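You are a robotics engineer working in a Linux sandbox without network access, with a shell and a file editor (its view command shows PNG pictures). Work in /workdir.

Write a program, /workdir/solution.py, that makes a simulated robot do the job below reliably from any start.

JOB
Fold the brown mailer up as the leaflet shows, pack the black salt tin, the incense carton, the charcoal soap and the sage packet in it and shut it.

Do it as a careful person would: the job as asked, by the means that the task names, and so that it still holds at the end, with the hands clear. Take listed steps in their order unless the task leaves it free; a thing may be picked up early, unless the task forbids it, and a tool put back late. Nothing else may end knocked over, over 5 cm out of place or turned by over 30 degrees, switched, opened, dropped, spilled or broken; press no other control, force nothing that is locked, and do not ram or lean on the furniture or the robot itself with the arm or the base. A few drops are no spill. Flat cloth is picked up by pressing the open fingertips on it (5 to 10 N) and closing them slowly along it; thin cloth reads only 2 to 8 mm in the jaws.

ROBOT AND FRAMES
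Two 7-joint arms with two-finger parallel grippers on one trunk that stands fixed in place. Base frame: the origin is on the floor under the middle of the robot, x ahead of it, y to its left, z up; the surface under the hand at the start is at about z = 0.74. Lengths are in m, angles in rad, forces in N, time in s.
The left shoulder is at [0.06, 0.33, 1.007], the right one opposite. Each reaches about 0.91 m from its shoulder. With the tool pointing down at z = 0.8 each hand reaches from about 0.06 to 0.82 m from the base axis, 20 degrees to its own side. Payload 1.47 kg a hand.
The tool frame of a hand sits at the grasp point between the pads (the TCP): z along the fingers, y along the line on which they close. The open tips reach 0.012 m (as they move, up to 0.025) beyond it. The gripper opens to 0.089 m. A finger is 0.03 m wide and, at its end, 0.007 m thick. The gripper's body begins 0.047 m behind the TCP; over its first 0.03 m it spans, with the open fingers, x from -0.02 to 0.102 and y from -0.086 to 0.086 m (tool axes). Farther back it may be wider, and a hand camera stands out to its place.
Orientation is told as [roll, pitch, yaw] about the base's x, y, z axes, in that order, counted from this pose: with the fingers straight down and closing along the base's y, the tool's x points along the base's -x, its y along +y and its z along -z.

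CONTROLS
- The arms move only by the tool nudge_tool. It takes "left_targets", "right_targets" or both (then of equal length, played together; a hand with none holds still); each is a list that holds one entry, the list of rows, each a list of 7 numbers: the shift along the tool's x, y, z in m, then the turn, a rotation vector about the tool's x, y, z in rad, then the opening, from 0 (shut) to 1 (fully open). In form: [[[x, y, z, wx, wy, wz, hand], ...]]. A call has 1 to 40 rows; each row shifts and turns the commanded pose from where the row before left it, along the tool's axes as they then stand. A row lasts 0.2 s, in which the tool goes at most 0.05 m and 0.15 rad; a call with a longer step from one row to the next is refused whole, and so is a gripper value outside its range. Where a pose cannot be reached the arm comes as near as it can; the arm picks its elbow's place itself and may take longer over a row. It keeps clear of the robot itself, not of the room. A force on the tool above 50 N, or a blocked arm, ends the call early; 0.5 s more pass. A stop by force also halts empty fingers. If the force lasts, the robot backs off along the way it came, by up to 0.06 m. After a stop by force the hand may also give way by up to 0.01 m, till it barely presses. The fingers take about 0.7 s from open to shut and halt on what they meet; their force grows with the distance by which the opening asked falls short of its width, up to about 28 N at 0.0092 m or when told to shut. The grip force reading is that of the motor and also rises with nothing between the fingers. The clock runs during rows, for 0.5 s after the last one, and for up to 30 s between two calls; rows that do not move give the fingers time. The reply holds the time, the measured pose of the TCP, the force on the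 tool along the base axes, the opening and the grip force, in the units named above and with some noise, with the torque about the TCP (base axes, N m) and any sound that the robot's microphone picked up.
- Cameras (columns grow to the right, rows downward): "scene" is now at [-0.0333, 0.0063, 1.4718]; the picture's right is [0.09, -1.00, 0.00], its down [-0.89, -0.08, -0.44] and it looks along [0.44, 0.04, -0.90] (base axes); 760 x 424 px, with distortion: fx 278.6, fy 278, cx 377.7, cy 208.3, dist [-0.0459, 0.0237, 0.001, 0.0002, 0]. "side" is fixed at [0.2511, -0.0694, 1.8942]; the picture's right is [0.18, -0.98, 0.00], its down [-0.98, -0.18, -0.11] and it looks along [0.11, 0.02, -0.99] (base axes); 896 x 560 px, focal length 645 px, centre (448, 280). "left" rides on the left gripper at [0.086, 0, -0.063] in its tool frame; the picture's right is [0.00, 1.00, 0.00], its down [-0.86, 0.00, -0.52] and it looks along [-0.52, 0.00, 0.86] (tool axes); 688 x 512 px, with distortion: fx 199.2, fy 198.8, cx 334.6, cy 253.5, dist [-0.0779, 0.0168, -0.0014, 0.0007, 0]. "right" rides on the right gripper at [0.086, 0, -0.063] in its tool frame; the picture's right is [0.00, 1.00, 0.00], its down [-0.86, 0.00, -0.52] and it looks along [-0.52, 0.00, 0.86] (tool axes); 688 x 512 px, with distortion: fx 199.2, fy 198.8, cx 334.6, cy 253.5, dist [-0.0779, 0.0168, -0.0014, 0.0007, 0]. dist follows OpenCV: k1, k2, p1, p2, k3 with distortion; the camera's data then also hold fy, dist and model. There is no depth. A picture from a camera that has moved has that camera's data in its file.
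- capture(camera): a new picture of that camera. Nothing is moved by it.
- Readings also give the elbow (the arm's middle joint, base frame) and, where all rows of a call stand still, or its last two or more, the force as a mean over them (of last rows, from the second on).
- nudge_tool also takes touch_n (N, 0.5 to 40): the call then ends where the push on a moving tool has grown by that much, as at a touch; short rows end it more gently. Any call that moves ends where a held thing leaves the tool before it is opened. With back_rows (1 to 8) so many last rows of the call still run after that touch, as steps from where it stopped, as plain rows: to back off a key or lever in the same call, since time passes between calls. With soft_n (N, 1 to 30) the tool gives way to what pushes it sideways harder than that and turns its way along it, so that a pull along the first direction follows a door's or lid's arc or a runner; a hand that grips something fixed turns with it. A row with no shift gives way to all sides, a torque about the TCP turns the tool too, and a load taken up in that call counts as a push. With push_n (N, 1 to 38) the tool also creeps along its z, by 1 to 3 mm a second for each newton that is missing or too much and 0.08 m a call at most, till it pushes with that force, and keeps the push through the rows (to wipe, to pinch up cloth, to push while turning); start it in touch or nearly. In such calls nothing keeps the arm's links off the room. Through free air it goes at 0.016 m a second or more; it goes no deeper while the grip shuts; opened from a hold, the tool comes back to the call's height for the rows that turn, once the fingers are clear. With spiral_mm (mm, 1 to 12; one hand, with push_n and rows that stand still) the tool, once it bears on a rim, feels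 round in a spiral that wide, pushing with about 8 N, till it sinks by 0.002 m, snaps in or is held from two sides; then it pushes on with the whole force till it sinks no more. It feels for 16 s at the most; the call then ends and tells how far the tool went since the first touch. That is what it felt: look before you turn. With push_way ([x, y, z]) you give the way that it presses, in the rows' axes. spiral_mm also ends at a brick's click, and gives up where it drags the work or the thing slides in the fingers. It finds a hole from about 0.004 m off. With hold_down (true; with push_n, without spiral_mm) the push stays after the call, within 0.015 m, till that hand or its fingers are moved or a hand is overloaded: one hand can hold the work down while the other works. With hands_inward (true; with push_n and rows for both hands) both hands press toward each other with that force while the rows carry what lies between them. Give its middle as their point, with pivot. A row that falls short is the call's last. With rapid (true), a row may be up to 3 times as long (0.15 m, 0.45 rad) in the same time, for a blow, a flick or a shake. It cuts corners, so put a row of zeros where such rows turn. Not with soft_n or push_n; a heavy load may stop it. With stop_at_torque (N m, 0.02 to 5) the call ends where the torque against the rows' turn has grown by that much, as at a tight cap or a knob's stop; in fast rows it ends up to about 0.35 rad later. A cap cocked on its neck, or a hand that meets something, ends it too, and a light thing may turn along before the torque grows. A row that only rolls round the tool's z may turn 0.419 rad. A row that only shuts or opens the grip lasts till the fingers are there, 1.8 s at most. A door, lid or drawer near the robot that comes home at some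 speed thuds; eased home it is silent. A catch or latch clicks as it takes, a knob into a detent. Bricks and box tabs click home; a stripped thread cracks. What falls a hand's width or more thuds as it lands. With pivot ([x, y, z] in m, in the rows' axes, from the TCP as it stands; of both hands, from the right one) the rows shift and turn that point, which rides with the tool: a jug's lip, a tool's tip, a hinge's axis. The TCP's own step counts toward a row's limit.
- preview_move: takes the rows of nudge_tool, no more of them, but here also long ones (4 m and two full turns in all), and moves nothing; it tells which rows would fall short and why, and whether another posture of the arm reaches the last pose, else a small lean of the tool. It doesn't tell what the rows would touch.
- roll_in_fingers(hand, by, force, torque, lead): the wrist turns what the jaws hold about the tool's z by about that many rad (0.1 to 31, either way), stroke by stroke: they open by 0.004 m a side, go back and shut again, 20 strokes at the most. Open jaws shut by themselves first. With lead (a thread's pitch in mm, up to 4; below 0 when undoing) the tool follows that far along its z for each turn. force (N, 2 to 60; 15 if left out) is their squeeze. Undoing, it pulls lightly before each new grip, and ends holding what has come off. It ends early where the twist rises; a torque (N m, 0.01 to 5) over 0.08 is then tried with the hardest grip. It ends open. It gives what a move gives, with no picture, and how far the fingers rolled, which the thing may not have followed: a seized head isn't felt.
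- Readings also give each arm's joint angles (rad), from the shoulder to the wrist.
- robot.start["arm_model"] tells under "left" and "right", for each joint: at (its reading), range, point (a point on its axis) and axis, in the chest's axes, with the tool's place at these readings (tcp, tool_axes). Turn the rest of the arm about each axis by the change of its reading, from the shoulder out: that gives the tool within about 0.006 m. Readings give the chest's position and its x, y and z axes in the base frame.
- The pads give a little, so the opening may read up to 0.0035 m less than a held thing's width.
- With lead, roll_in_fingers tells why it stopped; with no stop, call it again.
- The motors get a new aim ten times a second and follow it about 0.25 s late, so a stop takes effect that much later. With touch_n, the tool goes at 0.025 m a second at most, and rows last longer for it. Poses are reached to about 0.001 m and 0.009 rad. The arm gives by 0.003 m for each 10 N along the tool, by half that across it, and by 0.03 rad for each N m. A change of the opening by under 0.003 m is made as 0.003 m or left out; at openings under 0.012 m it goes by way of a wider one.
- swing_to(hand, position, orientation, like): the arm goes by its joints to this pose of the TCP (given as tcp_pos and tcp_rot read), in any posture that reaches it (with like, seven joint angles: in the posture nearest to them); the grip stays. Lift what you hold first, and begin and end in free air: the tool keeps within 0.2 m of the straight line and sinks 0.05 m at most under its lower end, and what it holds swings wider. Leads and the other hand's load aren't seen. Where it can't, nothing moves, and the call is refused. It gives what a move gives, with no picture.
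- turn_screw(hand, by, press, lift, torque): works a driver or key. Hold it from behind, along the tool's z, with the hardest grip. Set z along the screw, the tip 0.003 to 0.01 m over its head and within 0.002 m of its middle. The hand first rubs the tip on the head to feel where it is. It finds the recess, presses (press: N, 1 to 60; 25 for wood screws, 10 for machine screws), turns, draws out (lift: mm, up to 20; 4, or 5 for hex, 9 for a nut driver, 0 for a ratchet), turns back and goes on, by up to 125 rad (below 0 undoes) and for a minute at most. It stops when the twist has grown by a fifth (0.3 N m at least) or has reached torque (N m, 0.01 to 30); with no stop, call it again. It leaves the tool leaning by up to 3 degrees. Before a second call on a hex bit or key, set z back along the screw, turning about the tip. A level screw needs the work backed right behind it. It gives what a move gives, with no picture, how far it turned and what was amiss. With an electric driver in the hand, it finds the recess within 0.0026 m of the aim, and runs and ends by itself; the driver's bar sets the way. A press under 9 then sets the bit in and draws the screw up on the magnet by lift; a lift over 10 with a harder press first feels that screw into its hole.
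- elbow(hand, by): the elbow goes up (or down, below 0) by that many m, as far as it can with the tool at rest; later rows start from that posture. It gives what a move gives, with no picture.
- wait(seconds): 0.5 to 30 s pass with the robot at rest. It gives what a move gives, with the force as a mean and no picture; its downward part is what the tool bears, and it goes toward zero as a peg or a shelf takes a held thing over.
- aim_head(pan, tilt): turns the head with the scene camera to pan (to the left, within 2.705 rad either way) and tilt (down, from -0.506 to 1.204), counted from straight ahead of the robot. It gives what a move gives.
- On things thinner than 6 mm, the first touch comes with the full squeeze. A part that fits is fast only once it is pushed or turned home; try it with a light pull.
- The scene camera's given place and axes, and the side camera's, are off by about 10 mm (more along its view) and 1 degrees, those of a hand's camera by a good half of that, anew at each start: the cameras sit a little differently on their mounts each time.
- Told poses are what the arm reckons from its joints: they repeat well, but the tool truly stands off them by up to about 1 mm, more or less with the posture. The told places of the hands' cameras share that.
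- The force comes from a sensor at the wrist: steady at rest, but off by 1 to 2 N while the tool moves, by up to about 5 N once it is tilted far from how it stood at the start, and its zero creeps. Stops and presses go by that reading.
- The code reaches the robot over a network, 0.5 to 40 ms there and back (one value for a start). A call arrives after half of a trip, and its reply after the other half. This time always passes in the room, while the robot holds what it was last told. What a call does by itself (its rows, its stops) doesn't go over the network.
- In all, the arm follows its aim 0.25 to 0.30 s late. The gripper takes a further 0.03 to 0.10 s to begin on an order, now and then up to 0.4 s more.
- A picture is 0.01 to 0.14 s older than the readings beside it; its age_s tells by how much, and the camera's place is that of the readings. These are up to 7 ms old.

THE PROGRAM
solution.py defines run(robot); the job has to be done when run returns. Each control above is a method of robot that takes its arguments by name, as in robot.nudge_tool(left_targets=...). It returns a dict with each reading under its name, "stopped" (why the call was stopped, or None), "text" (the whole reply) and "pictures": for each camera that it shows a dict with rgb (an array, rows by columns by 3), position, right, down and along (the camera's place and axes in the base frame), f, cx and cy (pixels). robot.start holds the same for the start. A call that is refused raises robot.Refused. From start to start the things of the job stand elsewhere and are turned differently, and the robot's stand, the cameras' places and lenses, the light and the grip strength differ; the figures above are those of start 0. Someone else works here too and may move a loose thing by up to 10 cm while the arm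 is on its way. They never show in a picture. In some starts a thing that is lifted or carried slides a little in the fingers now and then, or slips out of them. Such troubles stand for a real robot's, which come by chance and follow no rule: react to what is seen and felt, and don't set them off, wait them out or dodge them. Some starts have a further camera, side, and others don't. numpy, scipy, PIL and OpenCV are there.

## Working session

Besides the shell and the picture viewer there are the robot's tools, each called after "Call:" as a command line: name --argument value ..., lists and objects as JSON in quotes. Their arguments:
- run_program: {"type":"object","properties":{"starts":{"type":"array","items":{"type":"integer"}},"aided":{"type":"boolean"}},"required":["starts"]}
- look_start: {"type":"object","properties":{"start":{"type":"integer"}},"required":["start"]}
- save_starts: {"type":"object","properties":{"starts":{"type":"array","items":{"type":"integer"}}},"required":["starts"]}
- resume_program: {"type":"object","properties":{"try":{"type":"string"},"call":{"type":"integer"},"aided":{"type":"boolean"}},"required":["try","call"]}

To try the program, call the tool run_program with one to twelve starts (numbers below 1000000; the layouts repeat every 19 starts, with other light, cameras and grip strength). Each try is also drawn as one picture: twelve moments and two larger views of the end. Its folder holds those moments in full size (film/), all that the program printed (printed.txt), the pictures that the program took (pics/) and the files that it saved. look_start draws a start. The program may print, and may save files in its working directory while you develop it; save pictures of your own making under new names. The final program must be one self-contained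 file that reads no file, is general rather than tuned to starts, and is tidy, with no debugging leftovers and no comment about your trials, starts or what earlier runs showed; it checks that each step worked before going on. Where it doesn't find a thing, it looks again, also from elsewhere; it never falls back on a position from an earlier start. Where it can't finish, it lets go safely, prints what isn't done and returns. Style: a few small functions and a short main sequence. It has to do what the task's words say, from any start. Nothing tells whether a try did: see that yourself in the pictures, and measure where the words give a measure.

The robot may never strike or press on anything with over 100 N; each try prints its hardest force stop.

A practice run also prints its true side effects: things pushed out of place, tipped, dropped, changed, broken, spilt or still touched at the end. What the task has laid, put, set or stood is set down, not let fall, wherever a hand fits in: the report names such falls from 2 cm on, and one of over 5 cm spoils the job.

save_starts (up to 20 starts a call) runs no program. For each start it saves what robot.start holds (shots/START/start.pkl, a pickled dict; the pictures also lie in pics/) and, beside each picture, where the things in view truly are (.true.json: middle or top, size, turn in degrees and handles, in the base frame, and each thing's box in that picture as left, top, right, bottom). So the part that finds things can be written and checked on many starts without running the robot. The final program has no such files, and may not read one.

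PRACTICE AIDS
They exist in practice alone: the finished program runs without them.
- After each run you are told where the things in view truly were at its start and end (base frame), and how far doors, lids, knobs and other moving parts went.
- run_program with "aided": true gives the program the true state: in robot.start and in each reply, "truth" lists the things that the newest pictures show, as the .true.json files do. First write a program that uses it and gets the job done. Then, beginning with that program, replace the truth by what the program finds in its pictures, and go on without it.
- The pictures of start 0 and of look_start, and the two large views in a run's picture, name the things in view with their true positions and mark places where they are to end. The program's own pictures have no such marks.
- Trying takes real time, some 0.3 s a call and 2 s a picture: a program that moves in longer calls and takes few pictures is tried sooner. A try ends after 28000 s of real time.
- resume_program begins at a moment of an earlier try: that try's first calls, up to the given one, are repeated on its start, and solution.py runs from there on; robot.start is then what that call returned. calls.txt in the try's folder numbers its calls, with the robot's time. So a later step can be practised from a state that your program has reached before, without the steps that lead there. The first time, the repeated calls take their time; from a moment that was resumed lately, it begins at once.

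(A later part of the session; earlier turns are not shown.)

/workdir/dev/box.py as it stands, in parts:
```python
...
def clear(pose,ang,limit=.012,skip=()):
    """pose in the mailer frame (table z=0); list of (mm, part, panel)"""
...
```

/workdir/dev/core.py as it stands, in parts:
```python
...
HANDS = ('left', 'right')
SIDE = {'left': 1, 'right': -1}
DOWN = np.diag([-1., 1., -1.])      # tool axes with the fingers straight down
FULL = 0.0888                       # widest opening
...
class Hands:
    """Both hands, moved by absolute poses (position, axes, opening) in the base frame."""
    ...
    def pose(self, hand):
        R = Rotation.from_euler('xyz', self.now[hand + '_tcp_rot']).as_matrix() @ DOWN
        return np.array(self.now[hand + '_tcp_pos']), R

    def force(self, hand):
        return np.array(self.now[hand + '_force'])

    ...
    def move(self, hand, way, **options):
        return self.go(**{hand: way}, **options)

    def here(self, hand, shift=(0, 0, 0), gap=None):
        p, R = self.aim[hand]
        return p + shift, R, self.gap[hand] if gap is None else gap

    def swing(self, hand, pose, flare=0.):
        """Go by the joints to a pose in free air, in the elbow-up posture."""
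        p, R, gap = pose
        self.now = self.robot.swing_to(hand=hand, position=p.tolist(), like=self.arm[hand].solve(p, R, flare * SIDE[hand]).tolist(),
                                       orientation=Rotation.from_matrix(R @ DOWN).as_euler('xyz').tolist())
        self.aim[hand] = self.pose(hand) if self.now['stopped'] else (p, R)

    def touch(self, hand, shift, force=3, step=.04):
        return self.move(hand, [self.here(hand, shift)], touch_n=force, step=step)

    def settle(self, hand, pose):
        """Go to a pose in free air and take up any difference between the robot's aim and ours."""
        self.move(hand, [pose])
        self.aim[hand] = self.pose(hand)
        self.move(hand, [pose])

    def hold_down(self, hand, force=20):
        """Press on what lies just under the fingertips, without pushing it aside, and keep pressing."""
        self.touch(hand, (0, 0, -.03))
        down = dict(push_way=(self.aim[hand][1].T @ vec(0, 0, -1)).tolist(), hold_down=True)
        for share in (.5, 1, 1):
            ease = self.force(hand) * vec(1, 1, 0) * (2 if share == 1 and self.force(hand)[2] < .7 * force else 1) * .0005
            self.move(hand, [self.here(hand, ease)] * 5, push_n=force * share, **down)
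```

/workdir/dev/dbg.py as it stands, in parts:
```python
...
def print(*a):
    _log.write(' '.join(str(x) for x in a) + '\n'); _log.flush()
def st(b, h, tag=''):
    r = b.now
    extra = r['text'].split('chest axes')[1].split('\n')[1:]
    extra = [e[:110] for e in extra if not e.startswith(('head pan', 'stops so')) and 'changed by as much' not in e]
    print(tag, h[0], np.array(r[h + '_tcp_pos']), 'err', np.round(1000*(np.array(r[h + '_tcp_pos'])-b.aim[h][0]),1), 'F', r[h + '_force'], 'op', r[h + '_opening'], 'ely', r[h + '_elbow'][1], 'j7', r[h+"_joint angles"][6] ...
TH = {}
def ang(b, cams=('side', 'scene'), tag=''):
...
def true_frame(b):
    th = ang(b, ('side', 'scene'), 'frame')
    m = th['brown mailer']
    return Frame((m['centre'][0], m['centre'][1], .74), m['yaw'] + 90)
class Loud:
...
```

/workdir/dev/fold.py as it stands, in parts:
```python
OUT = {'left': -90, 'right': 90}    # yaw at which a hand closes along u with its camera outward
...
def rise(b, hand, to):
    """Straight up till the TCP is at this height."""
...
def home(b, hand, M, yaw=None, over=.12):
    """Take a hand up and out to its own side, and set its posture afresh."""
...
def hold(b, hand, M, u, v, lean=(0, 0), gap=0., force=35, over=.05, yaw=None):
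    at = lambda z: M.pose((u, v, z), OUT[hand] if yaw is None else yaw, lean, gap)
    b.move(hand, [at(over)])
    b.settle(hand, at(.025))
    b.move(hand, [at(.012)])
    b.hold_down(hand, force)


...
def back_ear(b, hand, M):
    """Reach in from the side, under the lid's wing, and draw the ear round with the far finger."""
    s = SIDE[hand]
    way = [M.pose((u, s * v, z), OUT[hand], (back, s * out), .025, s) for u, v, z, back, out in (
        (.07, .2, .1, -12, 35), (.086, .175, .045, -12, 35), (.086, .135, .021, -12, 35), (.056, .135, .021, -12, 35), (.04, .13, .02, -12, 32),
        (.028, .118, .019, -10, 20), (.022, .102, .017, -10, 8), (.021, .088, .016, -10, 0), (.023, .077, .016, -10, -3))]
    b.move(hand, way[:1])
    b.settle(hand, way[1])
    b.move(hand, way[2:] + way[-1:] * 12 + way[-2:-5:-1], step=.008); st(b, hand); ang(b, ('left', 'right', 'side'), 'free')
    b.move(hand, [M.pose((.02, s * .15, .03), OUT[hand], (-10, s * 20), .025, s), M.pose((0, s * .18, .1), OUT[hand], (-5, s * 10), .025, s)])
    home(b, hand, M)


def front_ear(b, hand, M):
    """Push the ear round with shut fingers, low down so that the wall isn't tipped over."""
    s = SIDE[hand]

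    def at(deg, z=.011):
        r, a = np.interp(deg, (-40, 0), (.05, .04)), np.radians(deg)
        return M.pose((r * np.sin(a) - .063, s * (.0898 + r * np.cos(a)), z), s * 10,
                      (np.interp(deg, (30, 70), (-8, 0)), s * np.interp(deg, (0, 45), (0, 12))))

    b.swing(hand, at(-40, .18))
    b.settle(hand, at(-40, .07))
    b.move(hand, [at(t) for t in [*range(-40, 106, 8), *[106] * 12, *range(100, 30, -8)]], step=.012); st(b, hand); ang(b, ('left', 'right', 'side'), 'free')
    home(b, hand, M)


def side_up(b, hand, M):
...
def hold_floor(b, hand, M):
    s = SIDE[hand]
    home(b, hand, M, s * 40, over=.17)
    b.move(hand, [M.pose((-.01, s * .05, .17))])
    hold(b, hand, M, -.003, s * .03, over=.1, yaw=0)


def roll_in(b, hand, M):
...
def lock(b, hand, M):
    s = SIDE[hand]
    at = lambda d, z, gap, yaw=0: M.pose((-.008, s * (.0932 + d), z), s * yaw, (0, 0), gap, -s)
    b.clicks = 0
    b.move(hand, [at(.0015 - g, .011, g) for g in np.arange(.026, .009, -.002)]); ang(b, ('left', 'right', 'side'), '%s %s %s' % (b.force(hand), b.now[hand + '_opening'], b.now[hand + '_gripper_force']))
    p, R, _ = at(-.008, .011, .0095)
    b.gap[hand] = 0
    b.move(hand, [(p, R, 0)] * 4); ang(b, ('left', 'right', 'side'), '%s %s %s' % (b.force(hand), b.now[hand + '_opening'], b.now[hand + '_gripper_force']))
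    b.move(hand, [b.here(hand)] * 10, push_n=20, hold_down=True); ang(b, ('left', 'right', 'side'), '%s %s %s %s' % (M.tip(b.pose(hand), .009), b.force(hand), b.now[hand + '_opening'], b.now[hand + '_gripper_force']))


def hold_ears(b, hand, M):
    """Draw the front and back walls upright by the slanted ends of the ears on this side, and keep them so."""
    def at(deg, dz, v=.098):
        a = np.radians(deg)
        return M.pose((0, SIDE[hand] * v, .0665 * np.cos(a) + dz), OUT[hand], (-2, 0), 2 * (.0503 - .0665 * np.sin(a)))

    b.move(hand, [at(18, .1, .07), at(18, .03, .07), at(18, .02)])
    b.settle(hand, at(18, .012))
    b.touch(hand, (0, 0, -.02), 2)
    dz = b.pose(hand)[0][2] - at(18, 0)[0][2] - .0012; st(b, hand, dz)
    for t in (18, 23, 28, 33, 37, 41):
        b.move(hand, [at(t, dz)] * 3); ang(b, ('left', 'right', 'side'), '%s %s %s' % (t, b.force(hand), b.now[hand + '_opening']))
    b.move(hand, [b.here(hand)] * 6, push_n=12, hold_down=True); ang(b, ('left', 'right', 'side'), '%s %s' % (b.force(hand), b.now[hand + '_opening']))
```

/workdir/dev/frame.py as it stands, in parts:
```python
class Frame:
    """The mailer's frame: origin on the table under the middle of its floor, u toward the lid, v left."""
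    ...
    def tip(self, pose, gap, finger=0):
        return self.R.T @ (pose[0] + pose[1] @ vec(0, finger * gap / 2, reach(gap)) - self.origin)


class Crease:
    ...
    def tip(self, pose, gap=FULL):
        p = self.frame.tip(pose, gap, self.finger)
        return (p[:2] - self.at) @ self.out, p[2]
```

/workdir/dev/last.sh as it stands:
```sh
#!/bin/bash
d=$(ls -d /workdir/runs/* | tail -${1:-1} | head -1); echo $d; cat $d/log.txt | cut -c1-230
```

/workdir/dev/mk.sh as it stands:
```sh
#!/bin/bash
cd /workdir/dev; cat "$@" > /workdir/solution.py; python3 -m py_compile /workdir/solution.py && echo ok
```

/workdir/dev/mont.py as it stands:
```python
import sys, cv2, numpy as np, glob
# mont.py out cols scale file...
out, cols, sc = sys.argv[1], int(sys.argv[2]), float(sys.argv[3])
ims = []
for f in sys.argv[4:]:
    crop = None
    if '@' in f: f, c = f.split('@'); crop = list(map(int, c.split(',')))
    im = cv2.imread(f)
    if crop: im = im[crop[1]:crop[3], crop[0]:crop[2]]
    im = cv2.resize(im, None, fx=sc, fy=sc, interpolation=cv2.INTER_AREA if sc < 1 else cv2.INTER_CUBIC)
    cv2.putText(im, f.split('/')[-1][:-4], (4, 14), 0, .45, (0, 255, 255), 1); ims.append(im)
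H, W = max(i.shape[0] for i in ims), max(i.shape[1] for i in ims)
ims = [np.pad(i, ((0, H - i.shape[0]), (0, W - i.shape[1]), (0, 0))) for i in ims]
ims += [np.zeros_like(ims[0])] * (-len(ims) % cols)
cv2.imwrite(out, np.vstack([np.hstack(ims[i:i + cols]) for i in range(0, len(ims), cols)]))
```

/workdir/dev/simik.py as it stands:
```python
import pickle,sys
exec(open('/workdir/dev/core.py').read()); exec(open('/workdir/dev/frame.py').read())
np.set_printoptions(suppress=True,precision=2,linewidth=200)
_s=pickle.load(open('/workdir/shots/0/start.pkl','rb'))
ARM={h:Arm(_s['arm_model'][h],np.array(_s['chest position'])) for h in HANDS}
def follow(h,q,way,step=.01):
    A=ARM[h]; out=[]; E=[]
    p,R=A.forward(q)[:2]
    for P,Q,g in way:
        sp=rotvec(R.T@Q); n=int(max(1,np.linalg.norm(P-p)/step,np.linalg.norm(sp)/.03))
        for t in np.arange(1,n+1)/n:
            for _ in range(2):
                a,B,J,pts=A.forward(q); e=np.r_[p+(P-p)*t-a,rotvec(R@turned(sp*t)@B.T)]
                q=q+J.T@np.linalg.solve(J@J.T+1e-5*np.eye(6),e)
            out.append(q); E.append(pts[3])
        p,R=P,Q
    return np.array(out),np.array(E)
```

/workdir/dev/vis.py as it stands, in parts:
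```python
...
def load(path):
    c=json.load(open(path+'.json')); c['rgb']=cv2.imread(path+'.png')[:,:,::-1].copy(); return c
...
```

```bash
cd /workdir/dev; python3 - <<'EOF'
s=open('fold.py').read()
s=s.replace("(.023, .077, .016, -10, -3))]","(.023, .077, .016, -10, -3), (.0305, .069, .016, -10, -3))]")
s=s.replace("b.move(hand, way[2:] + way[-1:] * 12 + way[-2:-5:-1], step=.008); st(b, hand); ang(b, ('left', 'right', 'side'), 'free')",
 "b.move(hand, way[2:] + way[-1:] * 12, step=.008); ang(b, ('left', 'right', 'side'), 'max')\n    b.move(hand, way[-2:-6:-1], step=.008); ang(b, ('left', 'right', 'side'), 'free')")
s=s.replace("b.move(hand, [at(t) for t in [*range(-40, 106, 8), *[106] * 12, *range(100, 30, -8)]], step=.012); st(b, hand); ang(b, ('left', 'right', 'side'), 'free')",
 "b.move(hand, [at(t) for t in [*range(-40, 121, 8), *[121] * 12]], step=.012); ang(b, ('left', 'right', 'side'), 'max')\n    b.move(hand, [at(t) for t in range(115, 30, -8)], step=.012); ang(b, ('left', 'right', 'side'), 'free')")
a=s.index("def hold_ears")
s=s[:a]+'''def hold_ears(b, hand, M, push=11):
    """Draw the front and back walls upright by the slanted ends of the ears on this side, and keep them so."""
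    def at(deg, dz, v=.091):
        a = np.radians(deg)
        return M.pose((0, SIDE[hand] * v, .0665 * np.cos(a) + dz), OUT[hand], (-2, 0), 2 * (.0503 - .0665 * np.sin(a)))

    b.move(hand, [at(18, .1, .07), at(18, .03, .07), at(18, .02)])
    b.settle(hand, at(18, .014))
    b.touch(hand, (0, 0, -.025), 3)
    dz = b.pose(hand)[0][2] - at(18, 0)[0][2]; st(b, hand, dz)
    for t in (18, 18, 22, 26, 30, 34, 38, 41):
        dz -= np.clip(push - b.force(hand)[2], -5, 6) * .0004
        b.move(hand, [at(t, dz)] * 3); ang(b, ('left', 'right', 'side'), '%s %.4f %s %s' % (t, dz, b.force(hand), b.now[hand + '_opening']))
    b.move(hand, [b.here(hand)] * 6, push_n=14, hold_down=True); ang(b, ('left', 'right', 'side'), '%s %s' % (b.force(hand), b.now[hand + '_opening']))
'''
open('fold.py','w').write(s)
EOF
cat > e18.py <<'EOF'
def run(robot):
    b = Hands(Loud(robot)); M = true_frame(b)
    back_ear(b, 'left', M); front_ear(b, 'left', M)
    home(b, 'right', M)
    M = true_frame(b)
    hold(b, 'left', M, 0, .19, (0, 8), .05, over=.04); M = true_frame(b)
    back_ear(b, 'right', M); front_ear(b, 'right', M)
    home(b, 'left', M)
    print('calls', b.robot.n)
    hold_floor(b, 'right', true_frame(b)); M = true_frame(b)
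    side_up(b, 'left', M)
    home(b, 'right', M, over=.17)
    hold_floor(b, 'left', true_frame(b)); M = true_frame(b)
    side_up(b, 'right', M)
    home(b, 'right', M); home(b, 'left', M, 40, over=.17)
    print('calls', b.robot.n)
    hold_ears(b, 'right', true_frame(b))
    print('calls', b.robot.n)
    roll_in(b, 'left', true_frame(b))
    assert b.clicks
    home(b, 'right', M, -40, over=.17); M = true_frame(b)
    print('calls', b.robot.n)
    roll_in(b, 'right', M)
    print('calls', b.robot.n)
EOF
./mk.sh core.py dbg.py frame.py fold.py e18.py; cat > log.sh <<'EOF'
#!/bin/bash
/workdir/dev/last.sh $1 | grep -v -E '^(load|t )' | sed -E 's/M \[(.*), 0.74[12]\] (-[0-9]+).0 0/(\1 \2)/; s/ (rwt|row|riw|lwt|low|liw|llw|rlw)=-?[01](\.[0-9])?\b//g' | cut -c1-200
EOF
chmod +x log.sh
```

```text
ok
```

Call:
resume_program --try "031_start9" --call 116 --aided true

```text
start 9: the program crashed; ended at 438 s after 260 calls; force stops 0; side effects: order box right front ear is still touched; order box right back ear is still touched; order box left side is still touched; order box left inner is still touched; order box right dust is still touched; picture: runs/038_start9/film.png
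truly, at the start (base frame, m): brown mailer middle [0.398, 0.009, 0.741], turned -92.0 degrees; black salt tin middle [0.326, 0.359, 0.749], turned -58.0 degrees; brown mailer inside top [0.402, 0.009, 0.743], turned -92.0 degrees; incense carton middle [0.258, 0.19, 0.749], turned 6.0 degrees; charcoal soap middle [0.264, -0.26, 0.749], turned 136.0 degrees; sage packet middle [0.381, -0.389, 0.749], turned 146.0 degrees; leaflet middle [0.625, -0.392, 0.873], turned -91.0 degrees; brown mailer left outer wall middle [0.402, 0.134, 0.741], turned to -0.0 degrees (shut 90.0, open 0.0); brown mailer left back ear middle [0.489, 0.121, 0.741], turned to 0.0 degrees (shut 90.0, open 0.0); brown mailer left wall top middle [0.404, 0.169, 0.741], turned to 0.0 degrees (shut 90.0, open 0.0); brown mailer left inner wall middle [0.405, 0.203, 0.741], turned to 0.0 degrees (shut 90.0, open 0.0); brown mailer right lid wing middle [0.569, -0.103, 0.741], turned to 0.0 degrees (shut 90.0, open 0.0); brown mailer right back ear middle [0.48, -0.109, 0.741], turned to 0.0 degrees (shut 90.0, open 0.0); brown mailer left front ear middle [0.315, 0.127, 0.741], turned to -0.0 degrees (shut 90.0, open 0.0); brown mailer back wall middle [0.486, 0.006, 0.741], turned to -0.0 degrees (shut 90.0, open 0.0); brown mailer left lid wing middle [0.576, 0.108, 0.741], turned to 0.0 degrees (shut 90.0, open 0.0)
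truly, at the end (base frame, m): brown mailer middle [0.395, 0.006, 0.741], turned -92.0 degrees; black salt tin middle [0.326, 0.359, 0.749], turned -58.0 degrees; brown mailer inside top [0.399, 0.006, 0.743], turned -92.0 degrees; incense carton middle [0.258, 0.19, 0.749], turned 6.0 degrees; charcoal soap middle [0.264, -0.26, 0.749], turned 136.0 degrees; sage packet middle [0.381, -0.389, 0.749], turned 146.0 degrees; brown mailer left outer wall middle [0.399, 0.099, 0.773], turned to 90.0 degrees (shut 90.0, open 0.0); brown mailer left inner wall middle [0.399, 0.093, 0.776], turned to 110.1 degrees (shut 90.0, open 0.0); brown mailer left front ear middle [0.368, 0.097, 0.771], turned to 89.6 degrees (shut 90.0, open 0.0); brown mailer left wall top middle [0.399, 0.096, 0.806], turned to 70.0 degrees (shut 90.0, open 0.0); brown mailer right back ear middle [0.423, -0.086, 0.771], turned to 86.6 degrees (shut 90.0, open 0.0); brown mailer right front ear middle [0.361, -0.083, 0.771], turned to 88.4 degrees (shut 90.0, open 0.0); brown mailer right outer wall middle [0.391, -0.111, 0.762], turned to 41.0 degrees (shut 90.0, open 0.0); brown mailer right wall top middle [0.39, -0.137, 0.786], turned to 10.0 degrees (shut 90.0, open 0.0); brown mailer right inner wall middle [0.389, -0.152, 0.816], turned to 14.5 degrees (shut 90.0, open 0.0); brown mailer right lid wing middle [0.448, -0.101, 0.86], turned to -1.2 degrees (shut 90.0, open 0.0)
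truly, parts that move: brown mailer left outer wall turns from 90 (shut) to 0 (open) degrees: -0 at the start, -0 to 90.7 on the way, 90 at the end; brown mailer left back ear turns from 90 (shut) to 0 (open) degrees: 0 at the start, -1.2 to 147.6 on the way, 89.6 at the end; brown mailer left wall top turns from 90 (shut) to 0 (open) degrees: 0 at the start, -0.1 to 97.9 on the way, 70 at the end; brown mailer left inner wall turns from 90 (shut) to 0 (open) degrees: 0 at the start, 0 to 110.6 on the way, 110.1 at the end; brown mailer right lid wing turns from 90 (shut) to 0 (open) degrees: 0 at the start, -1.2 to 0.2 on the way, -1.2 at the end; brown mailer right back ear turns from 90 (shut) to 0 (open) degrees: 0 at the start, -3.1 to 149.6 on the way, 86.6 at the end; brown mailer left front ear turns from 90 (shut) to 0 (open) degrees: -0 at the start, -12.6 to 152.6 on the way, 89.6 at the end; brown mailer back wall turns from 90 (shut) to 0 (open) degrees: -0 at the start, -0 to 90.5 on the way, 90.5 at the end
Traceback (most recent call last):
  File "solution.py", line 450, in run
    assert b.clicks
           ^^^^^^^^
AssertionError
```

```bash
cd /workdir; dev/log.sh
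```

```text
/workdir/runs/038_start9
frame (0.394, 0.006 -92) bw=77.4 fw=79.8 l=4.3 rbe=-1.2 rfe=-1
max (0.394, 0.006 -92) bw=74.2 fw=79.6 lbe=147.6 lfe=-1 rbe=-1.2 rfe=-1
free (0.394, 0.006 -92) bw=73.2 fw=79.6 lbe=82.2 lfe=-1 rbe=-1.2 rfe=-1
max (0.394, 0.006 -92) bw=73.2 fw=76.8 lbe=82.2 lfe=152.6 rbe=-1.2 rfe=-1
free (0.394, 0.006 -92) bw=73.2 fw=76.7 lbe=82.2 lfe=85 rbe=-1.2 rfe=-1
  SHORT right [ 0.3854 -0.1827  0.8443] [ -4.9  -1.7 -15.7] [0.302, -0.201, 0.073, 2.663, 0.239, 0.635, 1.808] None
frame (0.395, 0.006 -92) bw=73.2 fw=76.7 lfe=85 rbe=-1.2 rfe=-1
frame (0.395, 0.006 -92) bw=73.2 fw=76.4 lbe=82.2 lfe=85 l=3.5
max (0.395, 0.006 -92) bw=72.1 fw=76.4 lfe=84.9 rbe=149.6 rfe=-1
free (0.395, 0.006 -92) bw=71.9 fw=76.7 lfe=84.9 rbe=83.3 rfe=-1
max (0.395, 0.006 -92) bw=71.9 fw=77.4 lbe=82.2 lfe=84.9 rbe=83.3 rfe=151.1
free (0.395, 0.006 -92) bw=71.9 fw=76.7 lbe=82.2 lfe=84.9 rbe=83.3 rfe=85
  #75 nudge: stopped in row 2 (left hand): the held thing left the tool; the commanded pose is now the measured one
calls 78
frame (0.395, 0.006 -92) bw=71.9 fw=76.7 lbe=82.2 lfe=84.9 rbe=83.3 rfe=85
frame (0.395, 0.006 -92) bw=72 fw=76.6 lbe=82.2 lfe=84.9 l=3.2 rbe=83.3 rfe=85
free (0.395, 0.006 -92) bw=72 fw=76.6 lbe=82.2 lfe=84.9 liw=12.8 lwt=9.8 l=3.2 rbe=83.3 rfe=85
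 l [0.3912 0.2227 0.7917] err [ 0.6  0.2 -0.6] F [0.1, 0.4, 0.1] op 0.0396 ely 0.32 j7 0.049
[-0.5  1.4  0.5] (0.395, 0.006 -92) bw=72 fw=76.6 lbe=92.3 lfe=91.6 liw=21.3 low=90.7 lwt=19.7 rbe=83.3 rfe=85
free (0.395, 0.006 -92) bw=72 fw=76.6 lbe=82.2 lfe=85 liw=14.1 l=3.2 rbe=83.3 rfe=85
  SHORT right [ 0.3843 -0.0281  0.8898] [ -6.8  -4.8 -20.2] [0.529, 0.01, 0.22, 2.265, 0.0, 0.864, -2.358] None
frame (0.395, 0.006 -92) bw=71.9 fw=76.7 lbe=82.2 lfe=85 liw=14.1 low=46.6 lwt=11.8 rfe=85
frame (0.396, 0.005 -92) bw=72 fw=76.6 lbe=82.2 lfe=85 liw=14.1 low=46.5 lwt=11.8 l=3.2 rbe=83.3 rfe=85
free (0.396, 0.005 -92) bw=72 fw=76.6 lbe=82.2 lfe=85 low=46.5 lwt=11.8 rfe=85 riw=13.3 rwt=8.4
 r [ 0.377  -0.2109  0.7915] err [ 0.5 -0.3 -0.9] F [0.0, 0.1, 0.3] op 0.04 ely -0.3209 j7 0.162
[ 0.4 -0.5  1.4] (0.396, 0.005 -92) bw=72 fw=76.6 lbe=82.2 lfe=85 low=46.5 rbe=93 rfe=93.5 riw=22.3 row=91.1 rwt=17.3
free (0.396, 0.005 -92) bw=72 fw=76.6 lbe=82.2 lfe=85 low=46.5 lwt=11.8 l=3.2 rbe=83.3 rfe=85 riw=14.6
  SHORT left [0.3881 0.0396 0.8903] [ -5.8   4.  -19.7] [0.485, -0.007, 0.241, 2.285, -0.005, 0.86, -2.445] None
calls 195
frame (0.395, 0.006 -92) fw=76.7 lfe=84.9 liw=14 low=46.4 lwt=11.8 rfe=85 riw=14.6 row=46.9 rwt=10.1
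0.0005729136610548302 r [ 0.3919 -0.085   0.8248] err [0. 0. 0.] F [0.2, -0.3, 1.3] op 0.0592 ely -0.2949 j7 2.288
18 -0.0018 [ 1.1 -0.6  2.7] 0.0592 (0.395, 0.006 -92) bw=72.1 fw=78.5 l=3.2 rbe=82.8 rfe=85.3 riw=14.6 row=46.8 rwt=10.1 tf=11.1
18 -0.0042 [ 0.1 -1.4  5.6] 0.0596 (0.395, 0.006 -92) bw=73 fw=80.4 l=3.2 rbe=83.2 rfe=85.9 riw=14.6 row=46.8 rwt=10.1 tf=11.1
22 -0.0064 [-0.2 -1.   5.6] 0.0504 (0.395, 0.006 -92) bw=80.5 fw=87.2 l=3.2 rbe=84.2 rfe=87 riw=14.6 row=46.8 rwt=10.1 tf=11.1
26 -0.0085 [-0.5 -0.9  8.1] 0.0416 (0.395, 0.006 -92) bw=84.4 fw=89.8 l=0.4 rbe=84.3 rfe=87 riw=14.6 row=46.8 rwt=10.1 tf=11.1
30 -0.0097 [-0.4 -0.8  9.4] 0.034 (0.395, 0.006 -92) bw=87.4 fw=89.9 l=-3.6 rbe=85.1 rfe=87.1 riw=14.6 row=46.7 rwt=10.1 tf=11
34 -0.0103 [-0.3  1.1  8.8] 0.0267 (0.395, 0.006 -92) bw=88.6 fw=92.4 l=-3.1 rbe=85.5 rfe=88.1 riw=14.6 row=45.4 rwt=10.1 tf=11
38 -0.0112 [-1.  -0.7  9.8] 0.0176 (0.395, 0.006 -92) bw=89.6 fw=92.4 l=-1.1 rbe=85.4 rfe=88 riw=14.5 row=42.8 rwt=10 tf=11
41 -0.0117 [-1.3  0.4 10.9] 0.0125 (0.395, 0.006 -92) bw=90.5 fw=92.4 l=-1.1 rbe=86.1 rfe=88 riw=14.5 row=41 rwt=10 tf=11
[-2.  -0.5 13.6] 0.0127 (0.395, 0.006 -92) bw=90.5 fw=92.4 l=-1.3 rbe=86.2 rfe=88 riw=14.5 row=41 rwt=10 tf=11
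calls 237
frame (0.395, 0.006 -92) bw=90.5 fw=92.4 l=-1.3 rbe=86.2 rfe=88 riw=14.5 row=41 rwt=10 tf=11
[-0.2 -1.1  0.7] (0.395, 0.006 -92) bw=90.6 fw=91.1 lbe=89.5 lfe=89.5 liw=61.7 low=89.2 lwt=97.9 rbe=86.3 rfe=88.1 riw=14.5 row=41 rwt=10
calls 248
[-0.9 -0.2  2.7] 0.0092 7.4 (0.395, 0.006 -92) bw=90.6 fw=91.1 lbe=89.6 lfe=89.6 liw=110.6 low=90 lwt=69.5 rbe=86.6 rfe=88.4 riw=14.5 row=41 rwt=10
[-0.8 -0.2  2.6] 0.0092 7.7 (0.395, 0.006 -92) bw=90.6 fw=91.1 lbe=89.6 lfe=89.6 liw=110.6 low=90 lwt=69.5 rbe=86.6 rfe=88.4 riw=14.5 row=41 rwt=10
[-0.007   0.0901  0.0082] [-5.8  4.3 20.6] 0.0092 24.2 (0.395, 0.006 -92) bw=90.6 fw=91.1 lbe=89.6 lfe=89.6 liw=110.1 low=90 lwt=70 rbe=86.6 rfe=88.4 riw=14.5 row=41 rwt=10
```

```bash
cd /workdir/dev; python3 - <<'EOF'
s=open('fold.py').read()
a=s.index("    b.clicks = 0"); e=s.index("def hold_ears")
s=s[:a]+'''    b.clicks = 0
    b.move(hand, [at(.0015 - g, .008 + .15 * g, g) for g in np.arange(.026, .008, -.001)]); ang(b, ('left', 'right', 'side'), '%s %s %s' % (b.force(hand), b.now[hand + '_opening'], b.now[hand + '_gripper_force']))
    b.move(hand, [at(-.008, .009, .008)] * 4 + [at(-.0115, .009, .016), at(-.0185, .009, .03)] * 1 + [at(-.0185, .009, .03)] * 3); ang(b, ('left', 'right', 'side'), '%s %s %s' % (b.force(hand), b.now[hand + '_opening'], b.now[hand + '_gripper_force']))
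    rise(b, hand, M.origin[2] + .11)
    b.settle(hand, at(-.004, .08, 0))
    b.hold_down(hand, 20); ang(b, ('left', 'right', 'side'), '%s %s %s' % (M.tip(b.pose(hand), 0), b.force(hand), b.clicks))


'''+s[e:]
open('fold.py','w').write(s)
EOF
grep -n "" ../runs/038_start9/calls.txt | sed -n 355,366p
cat > e19.py <<'EOF'
def run(robot):
    b = Hands(Loud(robot)); M = true_frame(b)
    lock(b, 'left', M)
    assert b.clicks
    home(b, 'right', M, -40, over=.17); M = true_frame(b)
    print('calls', b.robot.n)
    roll_in(b, 'right', M)
    for h in HANDS: home(b, h, M, SIDE[h] * 40, over=.17)
    M = true_frame(b)
    print('calls', b.robot.n)
EOF
./mk.sh core.py dbg.py frame.py fold.py e19.py
```

```text
355:355 410.2 s capture
356:356 411.1 s swing_to
357:357 412.2 s nudge_tool
358:358 412.9 s nudge_tool
359:359 416.2 s nudge_tool
360:360 424.8 s nudge_tool
361:361 426.5 s nudge_tool
362:362 426.6 s capture
363:363 426.6 s capture
364:364 426.6 s capture
365:365 428.9 s nudge_tool
366:366 428.9 s capture
ok
```

Call:
resume_program --try "038_start9" --call 364 --aided true

```text
start 9: the program ran to its end; ended at 496 s after 63 calls; force stops 0; side effects: none; picture: runs/039_start9/film.png
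truly, at the start (base frame, m): brown mailer middle [0.398, 0.009, 0.741], turned -92.0 degrees; black salt tin middle [0.326, 0.359, 0.749], turned -58.0 degrees; brown mailer inside top [0.402, 0.009, 0.743], turned -92.0 degrees; incense carton middle [0.258, 0.19, 0.749], turned 6.0 degrees; charcoal soap middle [0.264, -0.26, 0.749], turned 136.0 degrees; sage packet middle [0.381, -0.389, 0.749], turned 146.0 degrees; leaflet middle [0.625, -0.392, 0.873], turned -91.0 degrees; brown mailer left outer wall middle [0.402, 0.134, 0.741], turned to -0.0 degrees (shut 90.0, open 0.0); brown mailer left back ear middle [0.489, 0.121, 0.741], turned to 0.0 degrees (shut 90.0, open 0.0); brown mailer left wall top middle [0.404, 0.169, 0.741], turned to 0.0 degrees (shut 90.0, open 0.0); brown mailer left inner wall middle [0.405, 0.203, 0.741], turned to 0.0 degrees (shut 90.0, open 0.0); brown mailer right lid wing middle [0.569, -0.103, 0.741], turned to 0.0 degrees (shut 90.0, open 0.0); brown mailer right back ear middle [0.48, -0.109, 0.741], turned to 0.0 degrees (shut 90.0, open 0.0); brown mailer left front ear middle [0.315, 0.127, 0.741], turned to -0.0 degrees (shut 90.0, open 0.0); brown mailer back wall middle [0.486, 0.006, 0.741], turned to -0.0 degrees (shut 90.0, open 0.0); brown mailer left lid wing middle [0.576, 0.108, 0.741], turned to 0.0 degrees (shut 90.0, open 0.0)
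truly, at the end (base frame, m): brown mailer middle [0.397, 0.007, 0.741], turned -91.0 degrees; black salt tin middle [0.326, 0.359, 0.749], turned -58.0 degrees; brown mailer inside top [0.401, 0.007, 0.743], turned -91.0 degrees; incense carton middle [0.258, 0.19, 0.749], turned 6.0 degrees; charcoal soap middle [0.264, -0.26, 0.749], turned 136.0 degrees; sage packet middle [0.381, -0.389, 0.749], turned 146.0 degrees; brown mailer left lid wing middle [0.456, 0.111, 0.86], turned to -0.8 degrees (shut 90.0, open 0.0); brown mailer right lid wing middle [0.451, -0.099, 0.86], turned to -1.1 degrees (shut 90.0, open 0.0); brown mailer left wall top middle [0.399, 0.097, 0.804], turned to 93.0 degrees (shut 90.0, open 0.0); brown mailer right wall top middle [0.395, -0.083, 0.805], turned to 88.8 degrees (shut 90.0, open 0.0); brown mailer left outer wall middle [0.399, 0.101, 0.773], turned to 89.6 degrees (shut 90.0, open 0.0); brown mailer right outer wall middle [0.395, -0.086, 0.773], turned to 89.6 degrees (shut 90.0, open 0.0); brown mailer left front ear middle [0.368, 0.098, 0.771], turned to 89.5 degrees (shut 90.0, open 0.0); brown mailer left inner wall middle [0.399, 0.094, 0.773], turned to 86.3 degrees (shut 90.0, open 0.0); brown mailer right inner wall middle [0.395, -0.079, 0.774], turned to 90.6 degrees (shut 90.0, open 0.0); brown mailer left back ear middle [0.431, 0.097, 0.772], turned to 89.5 degrees (shut 90.0, open 0.0)
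truly, parts that move: brown mailer left outer wall turns from 90 (shut) to 0 (open) degrees: -0 at the start, -0 to 90.7 on the way, 89.6 at the end; brown mailer left back ear turns from 90 (shut) to 0 (open) degrees: 0 at the start, -1.2 to 147.6 on the way, 89.5 at the end; brown mailer left wall top turns from 90 (shut) to 0 (open) degrees: 0 at the start, -0.1 to 97.9 on the way, 93 at the end; brown mailer left inner wall turns from 90 (shut) to 0 (open) degrees: 0 at the start, 0 to 108.2 on the way, 86.3 at the end; brown mailer right lid wing turns from 90 (shut) to 0 (open) degrees: 0 at the start, -1.2 to 0.2 on the way, -1.1 at the end; brown mailer right back ear turns from 90 (shut) to 0 (open) degrees: 0 at the start, -1.2 to 149.6 on the way, 89.5 at the end; brown mailer left front ear turns from 90 (shut) to 0 (open) degrees: -0 at the start, -1 to 152.6 on the way, 89.5 at the end; brown mailer back wall turns from 90 (shut) to 0 (open) degrees: -0 at the start, -0 to 90.5 on the way, 89.8 at the end
```

```bash
cd /workdir; dev/log.sh
```

```text
/workdir/runs/039_start9
frame (0.395, 0.006 -92) bw=90.6 fw=91.1 lbe=89.5 lfe=89.5 liw=61.7 low=89.2 lwt=97.9 rbe=86.3 rfe=88.1 riw=14.5 row=41 rwt=10
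[0.4 0.7 1.1] 0.0099 1.0 (0.396, 0.006 -92) bw=90.6 fw=91.1 lbe=89.6 lfe=89.6 liw=108.1 low=89.9 lwt=71.7 rbe=86.4 rfe=88.3 riw=14.5 row=41 rwt=10
[-0.1  0.1 -0.2] 0.0295 0.1 (0.396, 0.006 -92) bw=90.6 fw=91.1 lfe=89.5 liw=106.2 low=89.8 lwt=72.9 rbe=86.4 rfe=88.2 riw=14.4 row=41 rwt=10
  #14 nudge: heard: click, click
[-0.0073  0.0877  0.0656] [ 0.7 -0.3 19.7] 2 (0.396, 0.006 -92) bw=90.6 fw=91.1 lfe=90 liw=93 low=90.4 lwt=87.4 rbe=86.4 rfe=88.2 riw=14.4 row=41 rwt=10
  SHORT right [ 0.391  -0.0842  0.9031] [-1.  -1.5 -6.8] [0.326, -0.134, 0.318, 2.386, 0.026, 0.852, 2.236] None
frame (0.396, 0.006 -92) bw=89.8 fw=90.8 lfe=89.7 liw=91.3 low=90.2 lwt=89.1 l=0.6 riw=14.4 tf=10.3
calls 26
[0.6 1.1 1.1] (0.398, 0.007 -91) bw=90 fw=90.6 lfe=90 liw=86.7 low=90.4 lwt=93.5 rbe=89.5 rfe=89.5 riw=62.8 row=89.1 rwt=98.1
calls 35
[-3.   1.8  6.7] 0.0112 6.0 (0.397, 0.007 -91) bw=90 fw=90.6 lfe=90 liw=86.7 low=90.4 lwt=93.5 rbe=89.5 rfe=89.5 riw=109 row=89.9 rwt=69.5
[-0.1 -0.4  0.1] 0.03 0.1 (0.397, 0.007 -91) bw=90 fw=90.6 lbe=90 lfe=90 liw=86.7 low=90.4 lwt=93.6 rbe=89.5 rfe=89.5 riw=101.1 row=89.7 rwt=78.1
  #47 nudge: heard: click, click
[-0.0082 -0.0886  0.0658] [-1.6 -1.4 20.2] 2 (0.397, 0.007 -91) bw=90 fw=90.6 lbe=90 lfe=90 liw=86.7 low=90.4 lwt=93.6 rbe=90 rfe=90 riw=91.6 row=90.4 rwt=87.7
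  SHORT left [0.3869 0.0964 0.8987] [ -3.7   2.1 -11.9] [0.45, -0.138, 0.164, 2.398, 0.038, 0.878, -2.592] None
  SHORT right [ 0.381  -0.0849  0.8985] [ -3.5  -2.4 -11.7] [0.497, -0.131, 0.152, 2.391, 0.026, 0.878, -2.471] None
frame (0.397, 0.007 -91) fw=90.6 lfe=89.5 liw=86.3 low=89.6 lwt=93 rfe=89.5 riw=90.6 row=89.6 rwt=88.8 tf=10.3
calls 63
```

```bash
cd /workdir
ls runs/039_start9/pics | tail -4; python3 dev/mont.py tmp/m.png 2 2.0 shots/9/pics/000_scene.png@420,0,720,140 $(ls runs/039_start9/pics/*scene.png | tail -1)@230,60,530,260 shots/5/pics/000_scene.png@380,0,700,200  $(ls runs/039_start9/pics/*side.png | tail -1)@300,120,600,330
```

```text
470_side.json
470_side.png
471_scene.json
471_scene.png
```

View /workdir/tmp/m.png

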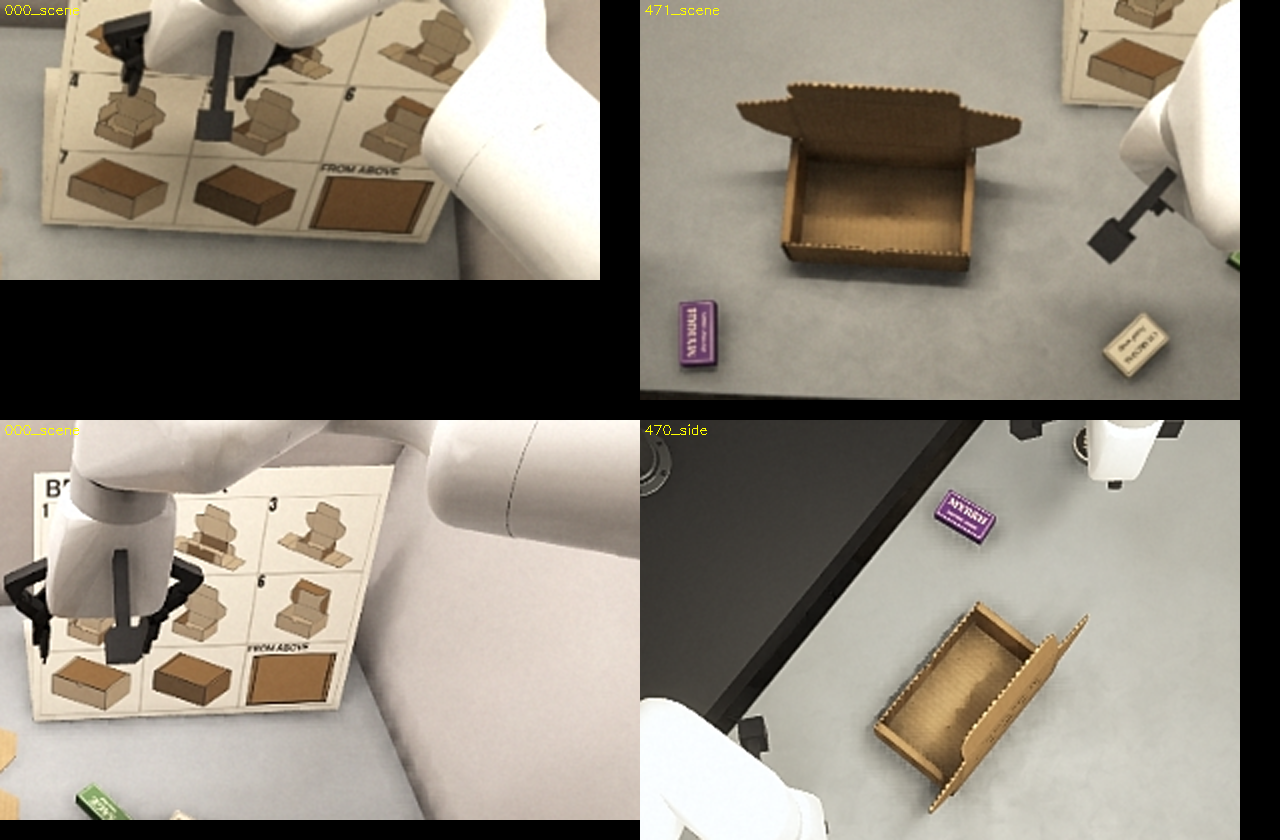

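```bash
cd /workdir/dev
cat > ../tmp/c1.py <<'EOF'
exec(open('/workdir/dev/simik.py').read()); from box import *
M=Frame((0,0,0),0)
A=dict(fw=90,bw=90,l=2,tf=11,lfe=90,lbe=90,rfe=90,rbe=90,low=90,lwt=90,liw=90,row=90,rwt=90,riw=90)
for n,at,lean,gap in (('carton',(.008,.033,.013),-12,.042),('soap',(.012,-.033,.013),-13,.044),('spread',(.018,0,.011),-15,.06),('sage',(-.031,-.008,.013),0,.08),('tin',(.016,0,.013),-15,.055)):
    print(n,clear(M.pose(at,0,(lean,0),gap),A,.012,skip=('base','lfe','lbe','rfe','rbe')))
import json
for s in range(19):
    T={}
    import glob
    for f in glob.glob(f'/workdir/shots/{s}/pics/*.true.json'):
        for t in json.load(open(f))['things']: T[t['name']]=t
    print(s,' '.join('%s(%.2f,%.2f,%d)'%(n.split()[-1][:4],*T[n]['centre'][:2],T[n]['yaw']) for n in ('brown mailer','black salt tin','incense carton','charcoal soap','sage packet','leaflet') if n in T))
EOF
./py ../tmp/c1.py
```

```text
carton knuck+/liw=0 knuck+/lwt=0 knuck+/low=1 bbox/l=9 fing+/table=11 fing-/table=11
soap knuck-/riw=0 knuck-/rwt=0 knuck-/row=1 bbox/l=7 fing+/table=11 fing-/table=11 body/rwt=12
spread bbox/l=4 fing+/table=9 fing-/table=9 cam/fw=10 knuck+/liw=10 knuck-/riw=10 knuck+/lwt=11 knuck-/rwt=11
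sage knuck-/riw=1 knuck-/rwt=3 knuck-/row=6 fing+/fw=9 fing-/fw=9 knuck+/fw=9 knuck-/fw=9 body/fw=11 knuck+/liw=11 knuck+/lwt=12
tin bbox/l=6 fing+/table=11 fing-/table=11 knuck+/liw=12 knuck-/riw=12
0 mail(0.39,-0.00,-90) tin(0.35,0.30,-117) cart(0.32,0.43,-26) soap(0.36,-0.30,-95) pack(0.31,-0.40,138) leaf(0.59,-0.39,-77)
1 mail(0.42,-0.02,-98) tin(0.57,0.16,100) cart(0.73,0.15,42) soap(0.42,-0.45,25) pack(0.52,-0.35,99) leaf(0.72,-0.42,-91)
2 mail(0.32,-0.06,-67) tin(0.32,0.22,137) cart(0.57,0.17,70) soap(0.26,-0.42,153) pack(0.45,-0.32,-24)
3 mail(0.38,-0.08,-64) tin(0.29,0.20,53) cart(0.55,0.24,-92) soap(0.34,-0.41,-131) pack(0.42,-0.38,86)
4 mail(0.48,-0.07,-116) tin(0.62,0.19,125) cart(0.49,0.22,-90) soap(0.40,-0.41,147) pack(0.54,-0.43,103)
5 mail(0.35,0.07,-97) tin(0.40,0.37,-109) cart(0.59,0.34,-32) soap(0.36,-0.28,-129) pack(0.40,-0.18,35) leaf(0.65,-0.32,-90)
6 mail(0.34,-0.03,-105) tin(0.28,0.28,-49) cart(0.46,0.37,-80) soap(0.42,-0.36,17) pack(0.27,-0.43,-99)
7 mail(0.43,0.04,-96) tin(0.47,0.34,-120) cart(0.35,0.28,-77) soap(0.36,-0.28,-122) pack(0.50,-0.31,112)
8 mail(0.32,-0.03,-76) tin(0.26,0.27,-99) cart(0.52,0.20,-120) soap(0.30,-0.42,-147) pack(0.41,-0.46,-172) leaf(0.58,-0.43,-92)
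9 mail(0.40,0.01,-92) tin(0.33,0.36,-58) cart(0.26,0.19,6) soap(0.26,-0.26,136) pack(0.38,-0.39,146) leaf(0.62,-0.39,-91)
10 mail(0.41,-0.19,27) tin(0.41,0.34,-137) cart(0.37,0.24,161) soap(0.54,-0.34,8) pack(0.40,-0.41,-97)
11 mail(0.46,-0.04,-111) tin(0.40,0.20,138) cart(0.66,0.18,-84) soap(0.39,-0.35,94) pack(0.52,-0.25,24)
12 mail(0.41,-0.05,-106) tin(0.55,0.24,165) cart(0.67,0.24,-171) soap(0.59,-0.43,151) pack(0.40,-0.33,74)
13 mail(0.39,0.10,-104) tin(0.59,0.29,17) cart(0.39,0.53,156) soap(0.52,-0.26,-79) pack(0.30,-0.19,1)
14 mail(0.48,0.14,-168) tin(0.26,0.18,31) cart(0.42,0.32,-134) soap(0.29,-0.34,-160) pack(0.43,-0.43,169)
15 mail(0.46,0.10,-114) tin(0.34,0.31,-28) cart(0.45,0.36,-81) soap(0.43,-0.24,153) pack(0.34,-0.30,46)
16 mail(0.58,0.19,-160) tin(0.45,0.41,-171) cart(0.37,0.51,110) soap(0.47,-0.15,-139) pack(0.41,0.00,-148)
17 mail(0.41,0.06,-88) tin(0.42,0.46,-166) cart(0.62,0.28,154) soap(0.38,-0.25,115) pack(0.48,-0.29,1)
18 mail(0.45,-0.02,9) tin(0.32,0.41,-38) cart(0.61,0.30,115) soap(0.50,-0.29,-106) pack(0.38,-0.42,-110)
```

```bash
cd /workdir/dev
cat > pack.py <<'EOF'


GOODS = {   # hand, width in the jaws, where it is set down, and the fingertips' way that shoves it to its place
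    'sage packet': ('right', .072, (-.002, 0), ((-.032, 0), (.0155, 0), .04)),
    'incense carton': ('left', .036, (-.013, .01), ((-.013, -.021), (-.013, .031), 0)),
    'charcoal soap': ('right', .038, (-.012, -.008), ((-.012, .024), (-.012, -.029), 0)),
    'black salt tin': ('left', .049, (-.01, .001), None)}


def pick(b, hand, T, width):
    s = SIDE[hand]
    yaw = s * (30 + (s * T.yaw - 30) % 180)
    T = Frame(T.origin, yaw)
    at = lambda z, gap: T.pose((0, 0, z), 0, (-5, 0), gap)
    wide = min(width + .03, FULL)
    b.swing(hand, at(.2, wide))
    b.settle(hand, at(.05, wide))
    b.move(hand, [at(.01, wide)], step=.015)
    b.move(hand, [at(.01, width + .004), at(.01, width - .003)] + [at(.01, width - .003)] * 4); st(b, hand, b.now[hand + '_gripper_force'])
    b.move(hand, [at(.11, width - .003)], step=.02); st(b, hand, b.now[hand + '_gripper_force'])


def put(b, hand, M, u, v, width):
    s = SIDE[hand]
    at = lambda z, gap=b.gap[hand]: M.pose((u, v, z), 0, (-5, 0), gap)
    way, yaw = [], s * ((s * (Rotation.from_matrix(b.aim[hand][1] @ DOWN).as_euler('xyz', True)[2] - M.yaw)) % 360)
    b.move(hand, [M.pose((-.04, s * .24, .11), y, (-5, 0), b.gap[hand]) for y in (yaw, (yaw + s * 30) / 2, s * 30)] + [M.pose((-.025, s * .08, .1), 0, (-5, 0), b.gap[hand]), at(.09)], step=.03)
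    b.move(hand, [at(.022)], step=.02)
    b.touch(hand, (0, 0, -.012), 2); st(b, hand, M.tip(b.pose(hand), width))
    b.move(hand, [b.here(hand, gap=width + .005)] * 4)
    b.move(hand, [at(.035, width + .005)], step=.01)


def shove(b, hand, M, start, end, gap):
    at = lambda p, z: M.pose((*p, z), 0, (np.interp(p[0], (-.03, .016), (0, -14)), 0), gap)
    b.move(hand, [at(start, .035)] * 4 + [at(start, .011), at(end, .011), at(np.array(end) * .85 + np.array(start) * .15, .011), at(end, .04)], step=.008)


def pack(b, name, M, T):
    hand, width, (u, v), push = GOODS[name]
    pick(b, hand, T, width)
    put(b, hand, M, u, v, width)
    if push:
        shove(b, hand, M, *push)
    b.move(hand, [M.pose((-.02, 0, .1), 0, (-5, 0), b.gap[hand])])
    home(b, hand, M, SIDE[hand] * 40)
EOF
cat > e20.py <<'EOF'
def run(robot):
    b = Hands(Loud(robot))
    for name in GOODS:
        M = true_frame(b); t = TH[name]
        pack(b, name, M, Frame((*t['centre'][:2], .74), t['yaw'] + (90 if name == 'sage packet' else 0)))
        M = true_frame(b)
        print({n[-4:]: (np.round(M.R.T @ (np.array(TH[n]['centre']) - M.origin), 3).tolist(), TH[n]['yaw'] - M.yaw) for n in GOODS})
    print('calls', b.robot.n)
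EOF
./mk.sh core.py dbg.py frame.py fold.py pack.py e20.py
```

```text
ok
```

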